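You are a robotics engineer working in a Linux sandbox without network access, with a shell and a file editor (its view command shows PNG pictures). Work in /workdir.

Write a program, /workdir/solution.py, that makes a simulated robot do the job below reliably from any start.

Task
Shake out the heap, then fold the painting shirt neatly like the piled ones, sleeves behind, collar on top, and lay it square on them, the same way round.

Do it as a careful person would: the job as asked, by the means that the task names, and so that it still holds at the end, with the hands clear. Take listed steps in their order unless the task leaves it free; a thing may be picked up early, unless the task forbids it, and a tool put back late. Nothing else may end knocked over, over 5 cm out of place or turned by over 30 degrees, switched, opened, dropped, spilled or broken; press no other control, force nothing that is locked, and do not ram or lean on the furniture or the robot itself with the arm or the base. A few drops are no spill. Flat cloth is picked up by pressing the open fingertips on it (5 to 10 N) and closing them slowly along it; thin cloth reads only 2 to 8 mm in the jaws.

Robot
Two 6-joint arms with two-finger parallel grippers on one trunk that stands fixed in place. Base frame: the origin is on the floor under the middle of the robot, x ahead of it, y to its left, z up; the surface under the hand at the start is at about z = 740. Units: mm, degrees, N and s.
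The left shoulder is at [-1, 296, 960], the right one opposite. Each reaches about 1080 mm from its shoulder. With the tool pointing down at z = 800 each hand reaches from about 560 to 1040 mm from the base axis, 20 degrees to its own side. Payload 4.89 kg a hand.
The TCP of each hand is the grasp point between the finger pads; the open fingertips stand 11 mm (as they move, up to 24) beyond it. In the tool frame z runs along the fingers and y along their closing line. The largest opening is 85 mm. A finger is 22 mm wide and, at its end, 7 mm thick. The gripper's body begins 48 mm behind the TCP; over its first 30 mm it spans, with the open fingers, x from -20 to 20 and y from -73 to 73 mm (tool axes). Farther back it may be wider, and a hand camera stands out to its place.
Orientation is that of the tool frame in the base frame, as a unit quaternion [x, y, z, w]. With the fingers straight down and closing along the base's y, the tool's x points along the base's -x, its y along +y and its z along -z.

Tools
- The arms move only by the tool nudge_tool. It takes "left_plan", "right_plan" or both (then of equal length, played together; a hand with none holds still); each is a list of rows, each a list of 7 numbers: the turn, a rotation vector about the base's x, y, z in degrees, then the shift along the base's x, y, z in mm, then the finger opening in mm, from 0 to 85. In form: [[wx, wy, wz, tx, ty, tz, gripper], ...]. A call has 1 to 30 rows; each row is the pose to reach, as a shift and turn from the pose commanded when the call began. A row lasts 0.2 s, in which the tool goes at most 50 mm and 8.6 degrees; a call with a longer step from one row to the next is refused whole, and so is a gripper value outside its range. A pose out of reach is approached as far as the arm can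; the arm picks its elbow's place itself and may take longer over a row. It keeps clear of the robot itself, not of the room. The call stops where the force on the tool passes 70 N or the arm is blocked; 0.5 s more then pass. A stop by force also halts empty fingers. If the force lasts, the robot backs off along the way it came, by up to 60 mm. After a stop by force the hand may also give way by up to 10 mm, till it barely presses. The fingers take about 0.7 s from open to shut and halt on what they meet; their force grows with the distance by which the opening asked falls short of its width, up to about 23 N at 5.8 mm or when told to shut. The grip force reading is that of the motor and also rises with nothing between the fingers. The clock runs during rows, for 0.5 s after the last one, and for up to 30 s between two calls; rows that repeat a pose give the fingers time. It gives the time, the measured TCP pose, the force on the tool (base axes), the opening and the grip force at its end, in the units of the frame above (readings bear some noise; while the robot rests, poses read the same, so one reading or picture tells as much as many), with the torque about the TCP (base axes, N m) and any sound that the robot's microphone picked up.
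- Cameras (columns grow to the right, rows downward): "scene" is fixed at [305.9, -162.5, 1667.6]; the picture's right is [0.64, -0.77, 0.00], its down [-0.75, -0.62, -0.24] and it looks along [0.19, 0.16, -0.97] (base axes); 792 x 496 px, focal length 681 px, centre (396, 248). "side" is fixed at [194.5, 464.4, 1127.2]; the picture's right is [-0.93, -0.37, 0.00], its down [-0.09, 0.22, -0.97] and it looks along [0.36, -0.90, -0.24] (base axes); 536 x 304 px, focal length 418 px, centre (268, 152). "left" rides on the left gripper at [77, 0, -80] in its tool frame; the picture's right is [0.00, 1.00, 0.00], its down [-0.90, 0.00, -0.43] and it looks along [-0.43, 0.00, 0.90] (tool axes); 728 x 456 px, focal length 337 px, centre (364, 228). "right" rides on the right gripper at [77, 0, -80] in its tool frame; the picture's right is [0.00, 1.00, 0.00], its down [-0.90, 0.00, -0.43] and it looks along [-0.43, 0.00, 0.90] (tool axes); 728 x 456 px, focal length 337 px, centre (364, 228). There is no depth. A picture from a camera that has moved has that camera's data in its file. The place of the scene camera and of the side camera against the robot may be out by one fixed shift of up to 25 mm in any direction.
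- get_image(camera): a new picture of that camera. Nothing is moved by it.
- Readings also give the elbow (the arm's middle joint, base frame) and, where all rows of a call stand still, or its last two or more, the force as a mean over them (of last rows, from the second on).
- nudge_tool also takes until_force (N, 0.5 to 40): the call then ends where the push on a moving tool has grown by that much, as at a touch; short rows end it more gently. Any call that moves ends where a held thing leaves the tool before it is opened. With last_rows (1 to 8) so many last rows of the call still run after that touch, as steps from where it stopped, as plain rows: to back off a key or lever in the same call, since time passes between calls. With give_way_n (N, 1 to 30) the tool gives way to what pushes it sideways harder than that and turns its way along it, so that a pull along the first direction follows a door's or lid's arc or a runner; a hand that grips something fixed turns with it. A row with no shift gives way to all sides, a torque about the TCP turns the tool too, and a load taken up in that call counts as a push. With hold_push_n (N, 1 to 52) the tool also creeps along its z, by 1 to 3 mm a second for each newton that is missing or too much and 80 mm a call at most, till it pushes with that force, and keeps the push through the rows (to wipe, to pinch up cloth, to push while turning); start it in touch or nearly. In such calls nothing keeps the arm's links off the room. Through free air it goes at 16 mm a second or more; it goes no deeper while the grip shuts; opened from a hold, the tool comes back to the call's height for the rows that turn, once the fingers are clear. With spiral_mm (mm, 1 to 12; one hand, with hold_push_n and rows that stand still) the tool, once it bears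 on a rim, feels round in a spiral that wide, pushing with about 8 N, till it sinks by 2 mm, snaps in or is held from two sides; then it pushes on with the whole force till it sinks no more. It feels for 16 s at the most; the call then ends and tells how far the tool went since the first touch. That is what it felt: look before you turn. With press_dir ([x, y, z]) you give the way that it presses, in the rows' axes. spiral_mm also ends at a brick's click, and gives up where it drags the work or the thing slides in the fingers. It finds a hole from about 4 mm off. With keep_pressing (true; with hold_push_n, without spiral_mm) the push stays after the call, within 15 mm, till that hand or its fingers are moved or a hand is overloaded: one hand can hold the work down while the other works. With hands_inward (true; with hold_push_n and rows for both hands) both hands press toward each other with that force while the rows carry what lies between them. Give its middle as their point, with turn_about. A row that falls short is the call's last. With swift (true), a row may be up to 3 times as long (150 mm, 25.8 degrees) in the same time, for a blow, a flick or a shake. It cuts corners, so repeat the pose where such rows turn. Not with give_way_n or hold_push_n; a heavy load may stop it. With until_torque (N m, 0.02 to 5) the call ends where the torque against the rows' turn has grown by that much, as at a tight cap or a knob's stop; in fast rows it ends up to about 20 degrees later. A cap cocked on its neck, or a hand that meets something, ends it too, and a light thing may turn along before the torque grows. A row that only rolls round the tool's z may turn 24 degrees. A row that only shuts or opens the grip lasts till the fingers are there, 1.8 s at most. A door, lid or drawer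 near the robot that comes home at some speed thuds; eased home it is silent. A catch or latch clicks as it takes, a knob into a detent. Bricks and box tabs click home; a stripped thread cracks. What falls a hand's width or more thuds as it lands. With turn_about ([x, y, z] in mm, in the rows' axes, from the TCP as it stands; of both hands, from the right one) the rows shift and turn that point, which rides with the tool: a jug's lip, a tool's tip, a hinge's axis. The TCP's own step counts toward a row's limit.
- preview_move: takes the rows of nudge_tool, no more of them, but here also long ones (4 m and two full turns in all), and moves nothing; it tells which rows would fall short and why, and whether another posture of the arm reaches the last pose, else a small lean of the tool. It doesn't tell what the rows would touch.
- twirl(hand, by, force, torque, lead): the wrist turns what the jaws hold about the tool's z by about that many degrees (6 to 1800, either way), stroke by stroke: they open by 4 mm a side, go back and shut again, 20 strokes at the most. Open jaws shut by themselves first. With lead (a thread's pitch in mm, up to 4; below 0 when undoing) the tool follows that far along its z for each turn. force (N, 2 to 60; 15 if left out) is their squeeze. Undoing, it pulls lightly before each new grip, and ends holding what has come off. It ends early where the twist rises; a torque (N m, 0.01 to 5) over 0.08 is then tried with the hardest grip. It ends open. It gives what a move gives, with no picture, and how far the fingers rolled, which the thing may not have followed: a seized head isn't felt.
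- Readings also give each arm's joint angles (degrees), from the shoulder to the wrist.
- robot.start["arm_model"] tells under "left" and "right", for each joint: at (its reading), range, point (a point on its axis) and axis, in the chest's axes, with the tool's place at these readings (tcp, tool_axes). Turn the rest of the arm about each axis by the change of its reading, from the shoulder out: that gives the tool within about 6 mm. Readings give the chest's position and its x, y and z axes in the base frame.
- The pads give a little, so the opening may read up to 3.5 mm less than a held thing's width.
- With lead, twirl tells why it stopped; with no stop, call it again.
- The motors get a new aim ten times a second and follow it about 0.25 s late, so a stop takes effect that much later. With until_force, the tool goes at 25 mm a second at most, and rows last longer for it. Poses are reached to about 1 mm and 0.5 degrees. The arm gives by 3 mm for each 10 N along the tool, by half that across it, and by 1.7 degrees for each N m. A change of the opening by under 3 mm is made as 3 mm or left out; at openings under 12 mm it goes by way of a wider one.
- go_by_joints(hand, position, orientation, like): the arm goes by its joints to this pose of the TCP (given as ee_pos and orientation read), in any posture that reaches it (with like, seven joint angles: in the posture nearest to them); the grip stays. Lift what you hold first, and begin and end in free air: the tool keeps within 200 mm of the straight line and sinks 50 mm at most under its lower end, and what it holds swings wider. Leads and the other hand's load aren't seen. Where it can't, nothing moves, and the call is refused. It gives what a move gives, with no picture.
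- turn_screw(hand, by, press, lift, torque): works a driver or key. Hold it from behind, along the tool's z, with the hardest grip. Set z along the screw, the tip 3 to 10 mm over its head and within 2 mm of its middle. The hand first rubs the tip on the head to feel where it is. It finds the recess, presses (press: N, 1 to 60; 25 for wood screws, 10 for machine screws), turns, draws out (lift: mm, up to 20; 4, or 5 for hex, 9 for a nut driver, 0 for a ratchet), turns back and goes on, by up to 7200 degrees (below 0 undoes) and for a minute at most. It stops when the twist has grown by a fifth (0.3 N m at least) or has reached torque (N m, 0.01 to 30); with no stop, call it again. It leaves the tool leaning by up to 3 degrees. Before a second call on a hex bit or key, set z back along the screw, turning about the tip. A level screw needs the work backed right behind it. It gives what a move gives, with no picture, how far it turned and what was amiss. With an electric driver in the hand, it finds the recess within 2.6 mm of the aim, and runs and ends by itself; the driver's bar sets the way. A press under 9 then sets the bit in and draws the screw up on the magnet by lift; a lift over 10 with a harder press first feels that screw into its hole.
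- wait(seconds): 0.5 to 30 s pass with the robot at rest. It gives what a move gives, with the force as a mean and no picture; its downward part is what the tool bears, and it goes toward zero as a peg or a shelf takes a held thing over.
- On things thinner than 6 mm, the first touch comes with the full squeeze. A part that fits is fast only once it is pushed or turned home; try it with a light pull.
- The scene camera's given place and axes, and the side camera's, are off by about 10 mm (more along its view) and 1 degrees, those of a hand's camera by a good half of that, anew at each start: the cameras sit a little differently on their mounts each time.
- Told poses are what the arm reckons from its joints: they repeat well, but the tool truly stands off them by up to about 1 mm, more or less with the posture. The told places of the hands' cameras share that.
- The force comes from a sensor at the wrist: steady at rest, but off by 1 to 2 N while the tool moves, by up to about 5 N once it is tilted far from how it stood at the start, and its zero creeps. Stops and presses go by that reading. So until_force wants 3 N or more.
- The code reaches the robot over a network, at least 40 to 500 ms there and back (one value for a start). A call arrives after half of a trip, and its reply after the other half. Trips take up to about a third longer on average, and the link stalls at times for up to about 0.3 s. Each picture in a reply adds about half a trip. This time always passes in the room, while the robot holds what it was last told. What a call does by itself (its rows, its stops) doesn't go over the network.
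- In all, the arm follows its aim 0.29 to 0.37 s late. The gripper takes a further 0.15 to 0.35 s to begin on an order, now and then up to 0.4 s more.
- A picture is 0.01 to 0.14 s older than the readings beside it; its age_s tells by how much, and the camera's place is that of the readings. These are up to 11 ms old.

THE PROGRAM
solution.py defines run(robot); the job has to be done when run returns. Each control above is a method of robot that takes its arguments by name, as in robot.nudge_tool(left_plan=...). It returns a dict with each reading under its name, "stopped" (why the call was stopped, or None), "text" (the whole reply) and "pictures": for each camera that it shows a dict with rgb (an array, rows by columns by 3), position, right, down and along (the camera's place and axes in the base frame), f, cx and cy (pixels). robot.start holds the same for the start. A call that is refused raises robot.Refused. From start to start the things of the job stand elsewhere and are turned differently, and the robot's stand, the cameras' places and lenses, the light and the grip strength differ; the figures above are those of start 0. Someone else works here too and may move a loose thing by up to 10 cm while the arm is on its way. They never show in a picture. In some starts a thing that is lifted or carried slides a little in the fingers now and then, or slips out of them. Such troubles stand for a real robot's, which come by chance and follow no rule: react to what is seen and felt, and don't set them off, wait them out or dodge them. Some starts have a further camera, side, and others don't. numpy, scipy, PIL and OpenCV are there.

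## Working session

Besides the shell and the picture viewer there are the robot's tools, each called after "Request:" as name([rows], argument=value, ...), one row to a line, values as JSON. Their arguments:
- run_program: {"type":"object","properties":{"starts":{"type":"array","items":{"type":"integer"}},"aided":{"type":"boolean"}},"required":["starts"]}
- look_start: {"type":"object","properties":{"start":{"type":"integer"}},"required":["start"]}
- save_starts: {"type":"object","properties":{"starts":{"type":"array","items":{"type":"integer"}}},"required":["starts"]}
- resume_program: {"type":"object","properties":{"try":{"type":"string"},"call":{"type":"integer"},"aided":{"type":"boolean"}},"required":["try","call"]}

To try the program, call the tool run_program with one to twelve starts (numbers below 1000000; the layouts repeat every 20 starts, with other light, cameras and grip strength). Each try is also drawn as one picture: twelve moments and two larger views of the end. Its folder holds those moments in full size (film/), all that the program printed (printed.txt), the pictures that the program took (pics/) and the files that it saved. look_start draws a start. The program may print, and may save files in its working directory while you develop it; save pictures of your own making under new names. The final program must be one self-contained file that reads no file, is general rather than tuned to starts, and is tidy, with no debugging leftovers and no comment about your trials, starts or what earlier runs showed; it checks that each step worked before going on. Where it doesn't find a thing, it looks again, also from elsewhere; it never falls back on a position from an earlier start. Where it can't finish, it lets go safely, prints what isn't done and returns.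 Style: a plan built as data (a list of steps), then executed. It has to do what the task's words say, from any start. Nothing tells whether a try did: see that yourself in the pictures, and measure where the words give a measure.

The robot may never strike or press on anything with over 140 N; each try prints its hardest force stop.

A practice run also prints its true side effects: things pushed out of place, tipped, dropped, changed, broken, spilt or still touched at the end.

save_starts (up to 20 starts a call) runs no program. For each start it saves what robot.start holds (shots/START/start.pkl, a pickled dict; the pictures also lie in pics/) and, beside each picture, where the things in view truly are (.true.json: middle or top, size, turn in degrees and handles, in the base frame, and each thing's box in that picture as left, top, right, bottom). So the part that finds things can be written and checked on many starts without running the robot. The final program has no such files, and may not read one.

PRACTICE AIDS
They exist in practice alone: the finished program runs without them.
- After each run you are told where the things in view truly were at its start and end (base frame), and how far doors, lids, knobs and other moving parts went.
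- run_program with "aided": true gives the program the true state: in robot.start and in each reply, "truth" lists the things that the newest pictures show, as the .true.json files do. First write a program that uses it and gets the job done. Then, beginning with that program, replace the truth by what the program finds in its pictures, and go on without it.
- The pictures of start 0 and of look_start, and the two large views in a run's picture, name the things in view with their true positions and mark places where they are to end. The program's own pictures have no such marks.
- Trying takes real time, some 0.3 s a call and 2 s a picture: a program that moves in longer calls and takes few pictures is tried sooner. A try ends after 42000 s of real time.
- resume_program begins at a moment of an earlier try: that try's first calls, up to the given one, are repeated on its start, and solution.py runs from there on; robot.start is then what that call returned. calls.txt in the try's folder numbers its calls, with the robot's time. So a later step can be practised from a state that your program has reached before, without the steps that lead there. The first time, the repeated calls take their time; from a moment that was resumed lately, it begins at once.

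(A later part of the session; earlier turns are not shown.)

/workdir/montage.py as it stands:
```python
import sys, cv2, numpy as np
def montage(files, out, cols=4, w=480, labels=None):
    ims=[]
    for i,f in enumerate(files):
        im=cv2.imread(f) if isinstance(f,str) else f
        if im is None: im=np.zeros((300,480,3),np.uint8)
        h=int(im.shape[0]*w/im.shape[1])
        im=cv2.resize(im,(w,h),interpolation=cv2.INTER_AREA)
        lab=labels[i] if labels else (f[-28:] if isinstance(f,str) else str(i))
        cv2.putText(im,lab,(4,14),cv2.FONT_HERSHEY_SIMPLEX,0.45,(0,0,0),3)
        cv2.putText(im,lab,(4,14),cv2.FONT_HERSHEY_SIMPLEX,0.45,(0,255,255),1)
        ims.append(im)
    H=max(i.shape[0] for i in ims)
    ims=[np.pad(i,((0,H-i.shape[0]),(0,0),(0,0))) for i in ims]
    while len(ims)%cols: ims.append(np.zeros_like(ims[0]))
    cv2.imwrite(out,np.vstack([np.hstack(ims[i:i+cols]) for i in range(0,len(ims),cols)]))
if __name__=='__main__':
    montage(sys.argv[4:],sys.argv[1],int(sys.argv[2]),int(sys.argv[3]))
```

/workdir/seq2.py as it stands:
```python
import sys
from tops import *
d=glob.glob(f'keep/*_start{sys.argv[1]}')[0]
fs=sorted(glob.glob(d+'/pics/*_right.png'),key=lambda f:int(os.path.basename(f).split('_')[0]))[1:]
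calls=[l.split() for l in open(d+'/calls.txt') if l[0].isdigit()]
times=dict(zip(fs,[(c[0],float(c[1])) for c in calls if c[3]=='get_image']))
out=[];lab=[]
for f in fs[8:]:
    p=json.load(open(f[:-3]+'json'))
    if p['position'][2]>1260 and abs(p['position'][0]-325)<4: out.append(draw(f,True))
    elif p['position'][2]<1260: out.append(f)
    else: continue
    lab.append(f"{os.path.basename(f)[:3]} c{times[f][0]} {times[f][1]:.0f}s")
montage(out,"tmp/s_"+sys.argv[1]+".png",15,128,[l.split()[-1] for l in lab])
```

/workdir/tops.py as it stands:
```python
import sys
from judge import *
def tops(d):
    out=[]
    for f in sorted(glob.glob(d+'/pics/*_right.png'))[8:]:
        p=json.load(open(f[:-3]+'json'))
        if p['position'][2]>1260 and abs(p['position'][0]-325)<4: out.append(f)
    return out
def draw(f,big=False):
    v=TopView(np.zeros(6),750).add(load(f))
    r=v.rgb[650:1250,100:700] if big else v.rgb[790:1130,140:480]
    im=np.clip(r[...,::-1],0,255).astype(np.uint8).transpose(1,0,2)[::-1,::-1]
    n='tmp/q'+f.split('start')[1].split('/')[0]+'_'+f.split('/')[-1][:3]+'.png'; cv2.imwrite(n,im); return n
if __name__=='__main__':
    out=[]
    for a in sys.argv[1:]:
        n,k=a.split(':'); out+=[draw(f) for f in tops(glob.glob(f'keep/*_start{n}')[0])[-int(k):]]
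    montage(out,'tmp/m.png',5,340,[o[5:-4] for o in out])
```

Request:
run_program(starts=[10001,10022,10043,10066,10087,10108,10134,10155,10164,10193,10205,10230], aided=false)

```text
start 10001: the program ran to its end; ended at 286 s after 177 calls; force stops 0; side effects: none; picture: runs/045_start10001/film.png
truly, at the start (base frame, mm): yellow painting shirt middle [417.0, -129.0, 772.0], its own corners (two of the hem, then the upper outer ends) [[496.0, -125.0, 741.0], [424.0, -133.0, 741.0], [368.0, -31.0, 741.0], [472.0, -206.0, 741.0]], the middle of its top edge [333.0, -107.0, 745.0], 20% lying open; folded painting shirt middle [409.0, -575.0, 771.0], turned -74.0 degrees; folded painting shirt middle [418.0, -563.0, 750.0], turned -77.0 degrees
truly, at the end (base frame, mm): yellow painting shirt middle [389.0, -575.0, 796.0], its own corners (two of the hem, then the upper outer ends) [[470.0, -517.0, 789.0], [462.0, -604.0, 796.0], [403.0, -614.0, 795.0], [381.0, -553.0, 791.0]], the middle of its top edge [493.0, -544.0, 783.0], 27% lying open; folded painting shirt middle [406.0, -575.0, 771.0], turned -75.0 degrees; folded painting shirt middle [416.0, -566.0, 750.0], turned -77.0 degrees

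start 10022: the program ran to its end; ended at 290 s after 152 calls; force stops 0; side effects: none; picture: runs/045_start10022/film.png
truly, at the start (base frame, mm): yellow painting shirt middle [417.0, -129.0, 772.0], its own corners (two of the hem, then the upper outer ends) [[496.0, -125.0, 741.0], [424.0, -133.0, 741.0], [368.0, -31.0, 741.0], [472.0, -206.0, 741.0]], the middle of its top edge [333.0, -107.0, 745.0], 20% lying open; folded painting shirt middle [403.0, -513.0, 771.0], turned -56.0 degrees; folded painting shirt middle [408.0, -508.0, 750.0], turned -59.0 degrees
truly, at the end (base frame, mm): yellow painting shirt middle [388.0, -513.0, 795.0], its own corners (two of the hem, then the upper outer ends) [[452.0, -435.0, 792.0], [485.0, -503.0, 796.0], [391.0, -539.0, 799.0], [371.0, -494.0, 800.0]], the middle of its top edge [483.0, -462.0, 783.0], 27% lying open; folded painting shirt middle [406.0, -511.0, 771.0], turned -57.0 degrees; folded painting shirt middle [411.0, -506.0, 750.0], turned -60.0 degrees

start 10043: the program ran to its end; ended at 341 s after 178 calls; force stops 0; side effects: none; picture: runs/045_start10043/film.png
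truly, at the start (base frame, mm): yellow painting shirt middle [417.0, -129.0, 772.0], its own corners (two of the hem, then the upper outer ends) [[496.0, -124.0, 741.0], [424.0, -133.0, 741.0], [368.0, -31.0, 741.0], [472.0, -206.0, 741.0]], the middle of its top edge [333.0, -107.0, 745.0], 20% lying open; folded painting shirt middle [382.0, -560.0, 771.0], turned -75.0 degrees; folded painting shirt middle [392.0, -548.0, 750.0], turned -78.0 degrees
truly, at the end (base frame, mm): yellow painting shirt middle [368.0, -560.0, 795.0], its own corners (two of the hem, then the upper outer ends) [[458.0, -509.0, 789.0], [472.0, -572.0, 790.0], [392.0, -611.0, 790.0], [351.0, -530.0, 798.0]], the middle of its top edge [471.0, -538.0, 786.0], 26% lying open; folded painting shirt middle [382.0, -564.0, 771.0], turned -76.0 degrees; folded painting shirt middle [392.0, -554.0, 750.0], turned -77.0 degrees

start 10066: the program ran to its end; ended at 395 s after 223 calls; force stops 0; side effects: none; picture: runs/045_start10066/film.png
truly, at the start (base frame, mm): yellow painting shirt middle [417.0, -129.0, 772.0], its own corners (two of the hem, then the upper outer ends) [[496.0, -124.0, 741.0], [424.0, -133.0, 741.0], [368.0, -31.0, 741.0], [472.0, -206.0, 741.0]], the middle of its top edge [333.0, -107.0, 745.0], 20% lying open; folded painting shirt middle [372.0, -481.0, 771.0], turned -102.0 degrees; folded painting shirt middle [382.0, -483.0, 750.0], turned -104.0 degrees
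truly, at the end (base frame, mm): yellow painting shirt middle [355.0, -477.0, 795.0], its own corners (two of the hem, then the upper outer ends) [[454.0, -459.0, 795.0], [444.0, -522.0, 791.0], [346.0, -503.0, 799.0], [354.0, -437.0, 791.0]], the middle of its top edge [466.0, -490.0, 786.0], 28% lying open; folded painting shirt middle [375.0, -480.0, 771.0], turned -98.0 degrees; folded painting shirt middle [384.0, -487.0, 750.0], turned -99.0 degrees

start 10087: the program ran to its end; ended at 248 s after 148 calls; force stops 0; side effects: none; picture: runs/045_start10087/film.png
truly, at the start (base frame, mm): yellow painting shirt middle [423.0, -111.0, 772.0], its own corners (two of the hem, then the upper outer ends) [[344.0, -115.0, 741.0], [416.0, -107.0, 741.0], [472.0, -209.0, 741.0], [368.0, -34.0, 741.0]], the middle of its top edge [507.0, -133.0, 745.0], 20% lying open; folded painting shirt middle [356.0, -473.0, 771.0], turned -92.0 degrees; folded painting shirt middle [366.0, -472.0, 750.0], turned -95.0 degrees
truly, at the end (base frame, mm): yellow painting shirt middle [349.0, -473.0, 795.0], its own corners (two of the hem, then the upper outer ends) [[458.0, -435.0, 798.0], [448.0, -501.0, 791.0], [348.0, -527.0, 795.0], [349.0, -429.0, 791.0]], the middle of its top edge [455.0, -477.0, 789.0], 26% lying open; folded painting shirt middle [360.0, -473.0, 771.0], turned -93.0 degrees; folded painting shirt middle [370.0, -473.0, 750.0], turned -96.0 degrees

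start 10108: the program ran to its end; ended at 262 s after 155 calls; force stops 0; side effects: none; picture: runs/045_start10108/film.png
truly, at the start (base frame, mm): yellow painting shirt middle [417.0, -129.0, 772.0], its own corners (two of the hem, then the upper outer ends) [[496.0, -124.0, 741.0], [424.0, -133.0, 741.0], [368.0, -31.0, 741.0], [472.0, -206.0, 741.0]], the middle of its top edge [333.0, -107.0, 745.0], 20% lying open; folded painting shirt middle [394.0, -504.0, 771.0], turned -80.0 degrees; folded painting shirt middle [405.0, -492.0, 750.0], turned -83.0 degrees
truly, at the end (base frame, mm): yellow painting shirt middle [384.0, -504.0, 796.0], its own corners (two of the hem, then the upper outer ends) [[476.0, -454.0, 788.0], [484.0, -528.0, 789.0], [398.0, -553.0, 790.0], [369.0, -475.0, 797.0]], the middle of its top edge [491.0, -486.0, 783.0], 27% lying open; folded painting shirt middle [398.0, -503.0, 771.0], turned -80.0 degrees; folded painting shirt middle [409.0, -491.0, 750.0], turned -82.0 degrees

start 10134: the program ran to its end; ended at 284 s after 152 calls; force stops 0; side effects: none; picture: runs/045_start10134/film.png
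truly, at the start (base frame, mm): yellow painting shirt middle [417.0, -29.0, 772.0], its own corners (two of the hem, then the upper outer ends) [[496.0, -24.0, 741.0], [424.0, -33.0, 741.0], [368.0, 69.0, 741.0], [472.0, -106.0, 741.0]], the middle of its top edge [333.0, -7.0, 745.0], 20% lying open; folded painting shirt middle [369.0, -368.0, 771.0], turned -78.0 degrees; folded painting shirt middle [380.0, -356.0, 750.0], turned -81.0 degrees
truly, at the end (base frame, mm): yellow painting shirt middle [363.0, -366.0, 795.0], its own corners (two of the hem, then the upper outer ends) [[448.0, -322.0, 791.0], [467.0, -374.0, 790.0], [384.0, -403.0, 790.0], [342.0, -323.0, 801.0]], the middle of its top edge [471.0, -344.0, 786.0], 27% lying open; folded painting shirt middle [373.0, -368.0, 771.0], turned -78.0 degrees; folded painting shirt middle [384.0, -355.0, 750.0], turned -80.0 degrees

start 10155: the program ran to its end; ended at 315 s after 153 calls; force stops 0; side effects: none; picture: runs/045_start10155/film.png
truly, at the start (base frame, mm): yellow painting shirt middle [417.0, -129.0, 772.0], its own corners (two of the hem, then the upper outer ends) [[496.0, -124.0, 741.0], [424.0, -133.0, 741.0], [368.0, -31.0, 741.0], [472.0, -206.0, 741.0]], the middle of its top edge [333.0, -107.0, 745.0], 20% lying open; folded painting shirt middle [408.0, -458.0, 771.0], turned -80.0 degrees; folded painting shirt middle [419.0, -446.0, 750.0], turned -82.0 degrees
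truly, at the end (base frame, mm): yellow painting shirt middle [404.0, -462.0, 795.0], its own corners (two of the hem, then the upper outer ends) [[498.0, -406.0, 792.0], [507.0, -475.0, 791.0], [431.0, -511.0, 792.0], [397.0, -411.0, 791.0]], the middle of its top edge [508.0, -434.0, 790.0], 26% lying open; folded painting shirt middle [411.0, -457.0, 771.0], turned -80.0 degrees; folded painting shirt middle [422.0, -445.0, 750.0], turned -82.0 degrees

start 10164: the program ran to its end; ended at 282 s after 152 calls; force stops 0; side effects: none; picture: runs/045_start10164/film.png
truly, at the start (base frame, mm): yellow painting shirt middle [417.0, -129.0, 772.0], its own corners (two of the hem, then the upper outer ends) [[496.0, -124.0, 741.0], [424.0, -133.0, 741.0], [368.0, -31.0, 741.0], [472.0, -206.0, 741.0]], the middle of its top edge [333.0, -107.0, 745.0], 20% lying open; folded painting shirt middle [355.0, -460.0, 771.0], turned -85.0 degrees; folded painting shirt middle [367.0, -452.0, 750.0], turned -87.0 degrees
truly, at the end (base frame, mm): yellow painting shirt middle [356.0, -459.0, 795.0], its own corners (two of the hem, then the upper outer ends) [[454.0, -418.0, 791.0], [464.0, -485.0, 792.0], [370.0, -504.0, 791.0], [350.0, -416.0, 792.0]], the middle of its top edge [462.0, -449.0, 789.0], 27% lying open; folded painting shirt middle [357.0, -460.0, 771.0], turned -85.0 degrees; folded painting shirt middle [369.0, -452.0, 750.0], turned -87.0 degrees

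start 10193: the program ran to its end; ended at 201 s after 122 calls; force stops 0; side effects: none; picture: runs/045_start10193/film.png
truly, at the start (base frame, mm): yellow painting shirt middle [423.0, -111.0, 772.0], its own corners (two of the hem, then the upper outer ends) [[344.0, -115.0, 741.0], [416.0, -107.0, 741.0], [472.0, -209.0, 741.0], [368.0, -34.0, 741.0]], the middle of its top edge [507.0, -133.0, 745.0], 20% lying open; folded painting shirt middle [356.0, -520.0, 771.0], turned -69.0 degrees; folded painting shirt middle [364.0, -512.0, 750.0], turned -72.0 degrees
truly, at the end (base frame, mm): yellow painting shirt middle [340.0, -527.0, 795.0], its own corners (two of the hem, then the upper outer ends) [[406.0, -455.0, 789.0], [420.0, -552.0, 791.0], [366.0, -560.0, 799.0], [328.0, -477.0, 790.0]], the middle of its top edge [445.0, -481.0, 783.0], 28% lying open; folded painting shirt middle [361.0, -519.0, 771.0], turned -69.0 degrees; folded painting shirt middle [369.0, -511.0, 750.0], turned -72.0 degrees

start 10205: the program ran to its end; ended at 262 s after 153 calls; force stops 0; side effects: none; picture: runs/045_start10205/film.png
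truly, at the start (base frame, mm): yellow painting shirt middle [473.0, -211.0, 772.0], its own corners (two of the hem, then the upper outer ends) [[394.0, -215.0, 741.0], [466.0, -207.0, 741.0], [523.0, -309.0, 741.0], [418.0, -134.0, 741.0]], the middle of its top edge [557.0, -233.0, 745.0], 20% lying open; folded painting shirt middle [466.0, -688.0, 771.0], turned -114.0 degrees; folded painting shirt middle [475.0, -684.0, 750.0], turned -117.0 degrees
truly, at the end (base frame, mm): yellow painting shirt middle [463.0, -677.0, 795.0], its own corners (two of the hem, then the upper outer ends) [[570.0, -673.0, 795.0], [545.0, -738.0, 792.0], [460.0, -732.0, 791.0], [463.0, -636.0, 790.0]], the middle of its top edge [564.0, -712.0, 785.0], 27% lying open; folded painting shirt middle [484.0, -687.0, 771.0], turned -110.0 degrees; folded painting shirt middle [492.0, -687.0, 750.0], turned -111.0 degrees

start 10230: the program ran to its end; ended at 243 s after 145 calls; force stops 0; side effects: none; picture: runs/045_start10230/film.png
truly, at the start (base frame, mm): yellow painting shirt middle [423.0, -111.0, 772.0], its own corners (two of the hem, then the upper outer ends) [[344.0, -115.0, 741.0], [416.0, -107.0, 741.0], [472.0, -209.0, 741.0], [368.0, -34.0, 741.0]], the middle of its top edge [507.0, -133.0, 745.0], 20% lying open; folded painting shirt middle [385.0, -490.0, 771.0], turned -105.0 degrees; folded painting shirt middle [394.0, -490.0, 750.0], turned -108.0 degrees
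truly, at the end (base frame, mm): yellow painting shirt middle [381.0, -485.0, 795.0], its own corners (two of the hem, then the upper outer ends) [[478.0, -472.0, 790.0], [472.0, -535.0, 790.0], [382.0, -526.0, 790.0], [387.0, -451.0, 799.0]], the middle of its top edge [492.0, -510.0, 787.0], 27% lying open; folded painting shirt middle [388.0, -489.0, 771.0], turned -101.0 degrees; folded painting shirt middle [397.0, -494.0, 750.0], turned -102.0 degrees
```

```bash
cd /workdir && for d in runs/045_*; do n=${d##*/}; mkdir -p keep/$n/pics; cp $d/pics/*_right.* keep/$n/pics/; cp $d/calls.txt keep/$n/; done; python3 judge.py 045; cp tmp/m.png tmp/j045.png
for n in 10001 10022 10043 10066 10087 10108 10134 10155 10164 10193 10205 10230; do python3 seq2.py $n; done; python3 - <<'E'
from PIL import Image
ims=[Image.open(f'/workdir/tmp/s_{n}.png') for n in (10001,10022,10043,10066,10087,10108,10134,10155,10164,10193,10205,10230)]
W=max(i.width for i in ims);H=sum(i.height+3 for i in ims)
o=Image.new('RGB',(W,H),(255,0,0));y=0
for i in ims:
    o.paste(i,(0,y));y+=i.height+3
o.save('/workdir/tmp/s_all.png');print(o.size)
E
cmp solution.py runs/045_start10001/solution.py && cmp solution.py runs/044_start9000/solution.py && echo identical; grep -nE 'DEV|open\(|imwrite|truth|log\(' solution.py
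```

```text
045_start10001 dots -3 +2 turn -1.0 u 8..227 v -87..95 size 220x182 collar 0.79 printed: ''
045_start10022 dots -3 +10 turn -3.3 u -0..224 v -88..103 size 224x191 collar 0.68 printed: ''
045_start10043 dots -7 +3 turn -2.3 u 4..221 v -85..96 size 217x181 collar 0.67 printed: ''
045_start10066 dots -2 +6 turn -1.7 u 5..228 v -95..95 size 224x190 collar 0.70 printed: ''
045_start10087 dots -5 -2 turn +0.7 u 3..216 v -93..92 size 214x185 collar 0.71 printed: ''
045_start10108 dots -6 -1 turn +0.7 u -1..223 v -92..92 size 223x184 collar 0.80 printed: ''
045_start10134 dots -10 +0 turn +1.4 u -4..219 v -89..94 size 224x184 collar 0.83 printed: ''
045_start10155 dots -6 -7 turn +1.9 u -3..213 v -95..88 size 216x183 collar 0.75 printed: ''
045_start10164 dots -13 -2 turn -0.3 u -5..213 v -93..96 size 218x189 collar 0.75 printed: ''
045_start10193 dots -7 -2 turn +0.2 u 1..229 v -94..91 size 229x186 collar 0.77 printed: ''
045_start10205 dots +2 +2 turn +0.1 u 5..229 v -89..98 size 224x186 collar 0.63 printed: ''
045_start10230 dots -13 +0 turn +0.2 u -7..216 v -90..93 size 222x182 collar 0.79 printed: ''
(1920, 1572)
identical
422:        shade = np.log(self.rgb[..., 0] + 5)
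```

View /workdir/tmp/j045.png

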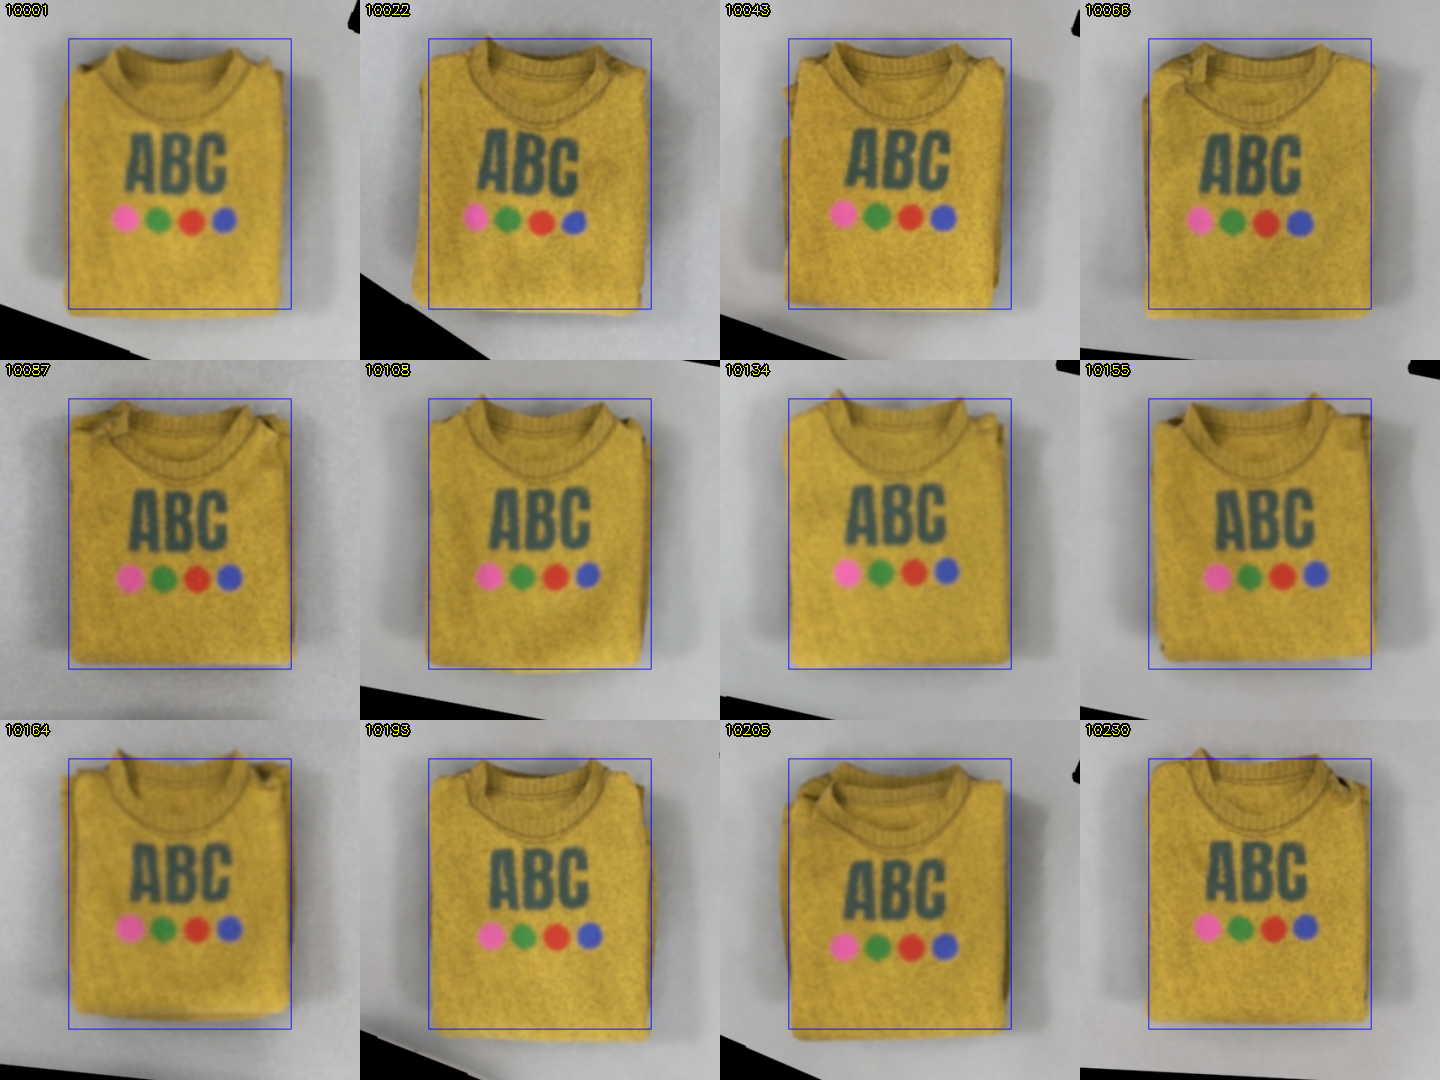

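View /workdir/tmp/s_all.png

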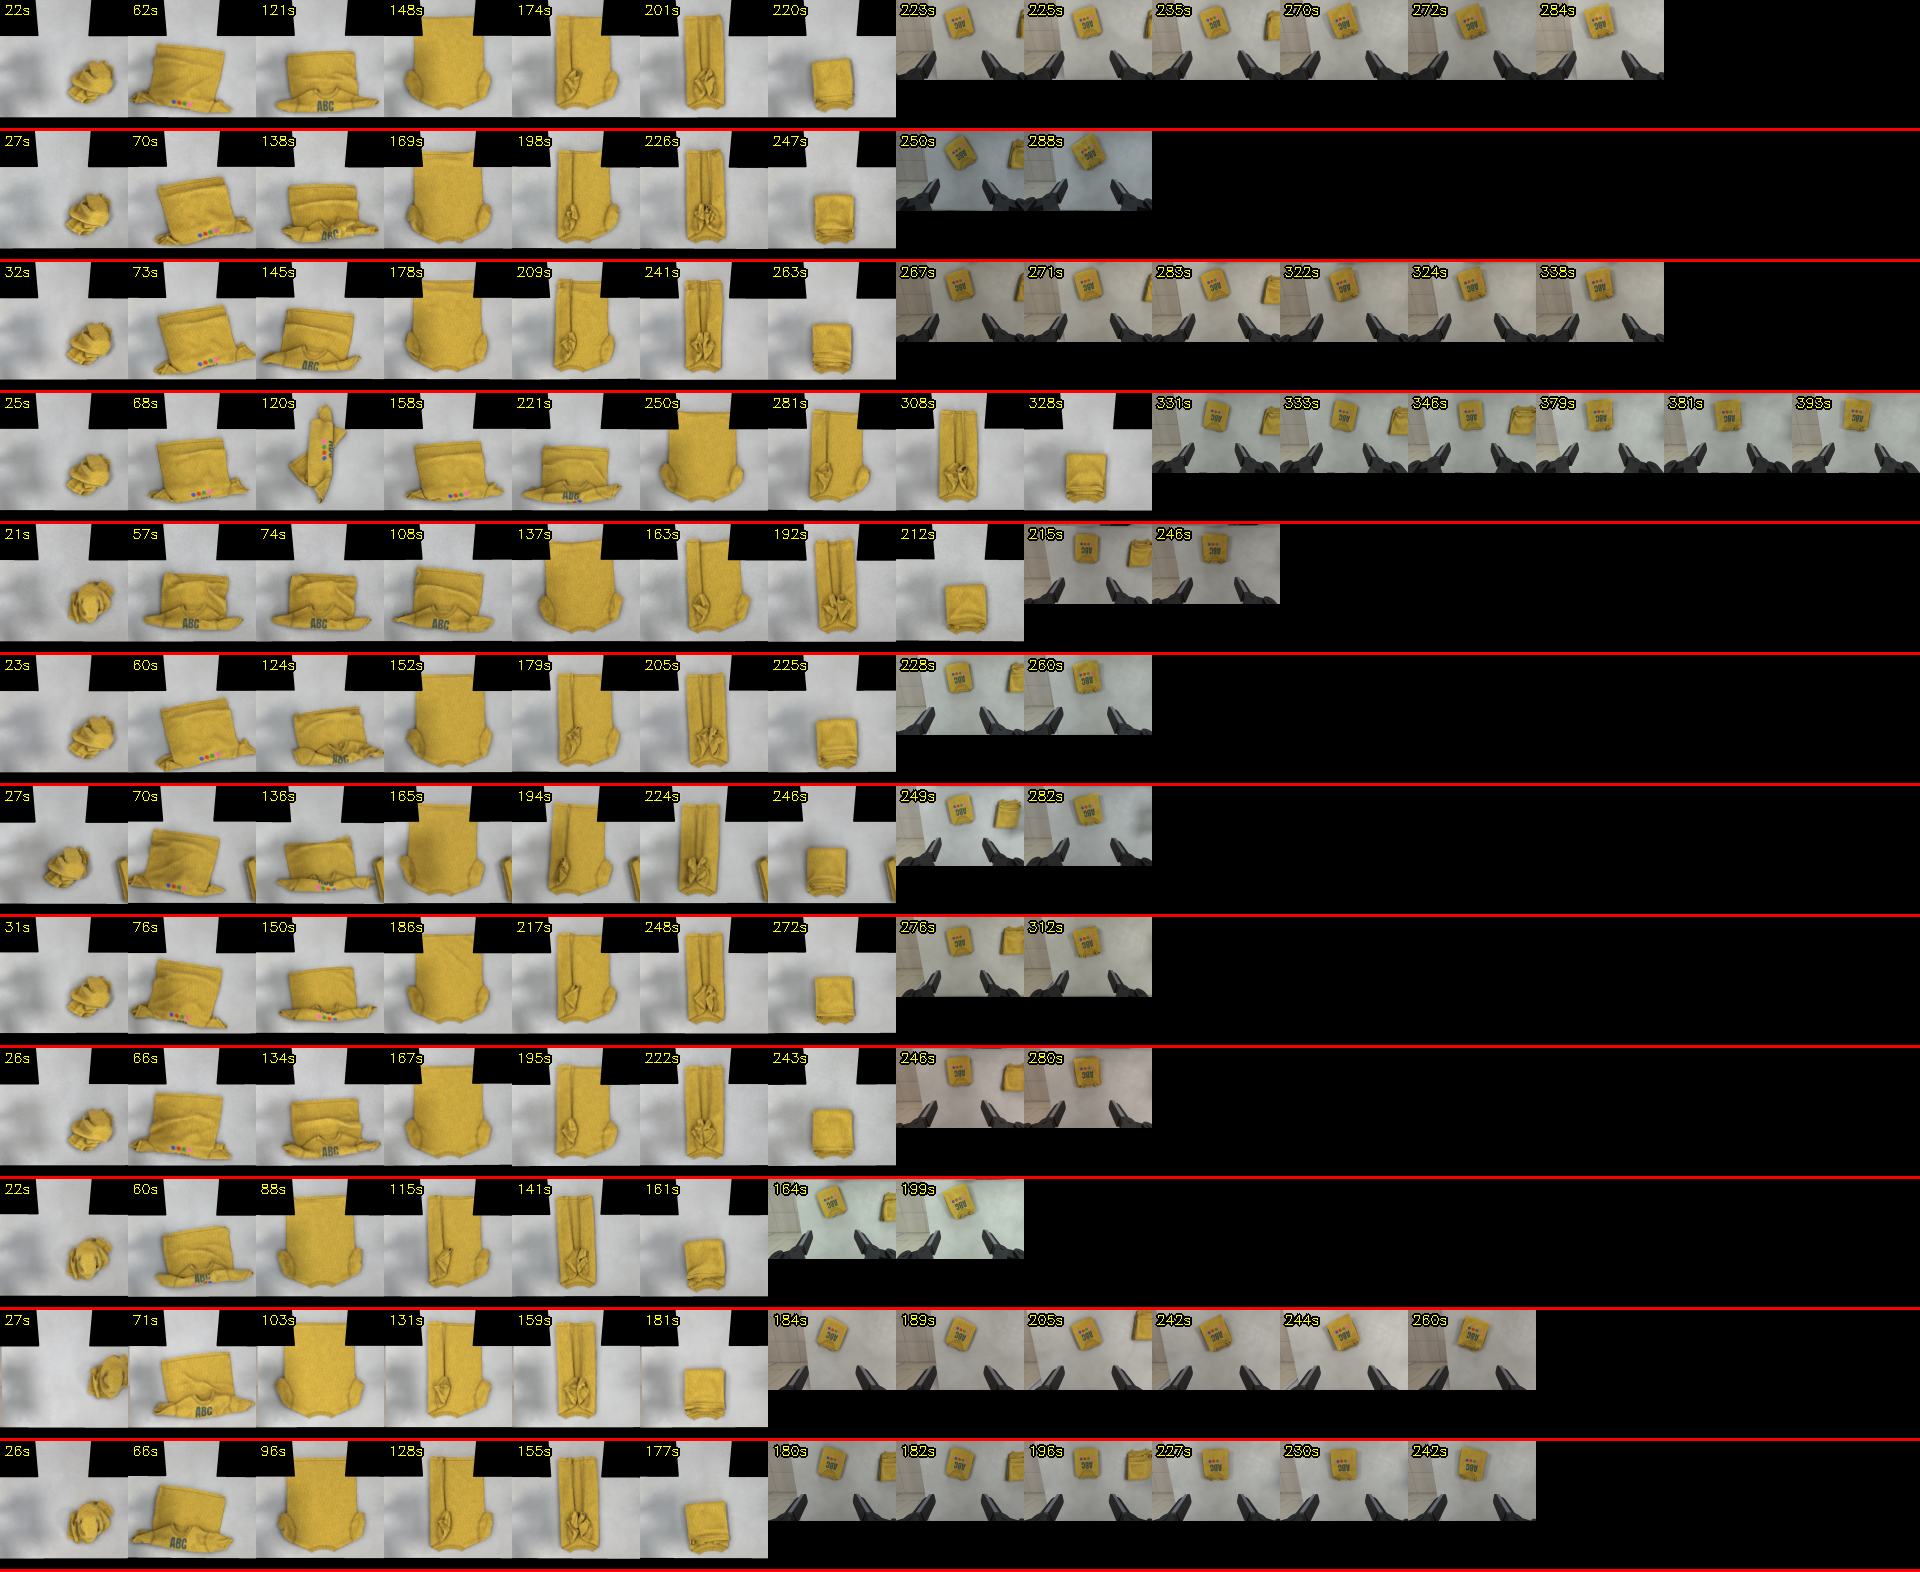

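```bash
cd /workdir && awk '$2>66 && $2<124' runs/045_start10066/calls.txt | tr '\n' ';'; echo; awk '$2>55 && $2<76' runs/045_start10087/calls.txt | tr '\n' ';'; echo; cat runs/04[45]_*/printed.txt | wc -c; wc -l solution.py
```

```text
43 66.4 s nudge_tool;44 68.3 s nudge_tool;45 68.4 s get_image;46 70.7 s nudge_tool;47 70.9 s preview_move;48 72.5 s nudge_tool;49 73.8 s nudge_tool;50 76.7 s nudge_tool;51 79.5 s nudge_tool;52 80.7 s nudge_tool;53 86.2 s nudge_tool;54 89.0 s nudge_tool;55 91.3 s nudge_tool;56 93.4 s nudge_tool;57 95.2 s nudge_tool;58 95.4 s get_image;59 97.4 s nudge_tool;60 97.6 s get_image;61 99.7 s nudge_tool;62 99.8 s preview_move;63 103.1 s nudge_tool;64 104.3 s nudge_tool;65 107.2 s nudge_tool;66 109.6 s nudge_tool;67 110.7 s nudge_tool;68 113.3 s nudge_tool;69 115.2 s nudge_tool;70 117.8 s nudge_tool;71 119.7 s nudge_tool;72 119.8 s get_image;73 121.5 s nudge_tool;74 121.7 s get_image;75 123.6 s nudge_tool;76 123.8 s get_image;
43 55.5 s nudge_tool;44 57.2 s nudge_tool;45 57.3 s get_image;46 59.4 s nudge_tool;47 59.4 s preview_move;48 62.0 s nudge_tool;49 63.2 s nudge_tool;50 66.7 s nudge_tool;51 68.5 s nudge_tool;52 70.6 s nudge_tool;53 72.6 s nudge_tool;54 74.3 s nudge_tool;55 74.4 s get_image;
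0
1089 solution.py
```

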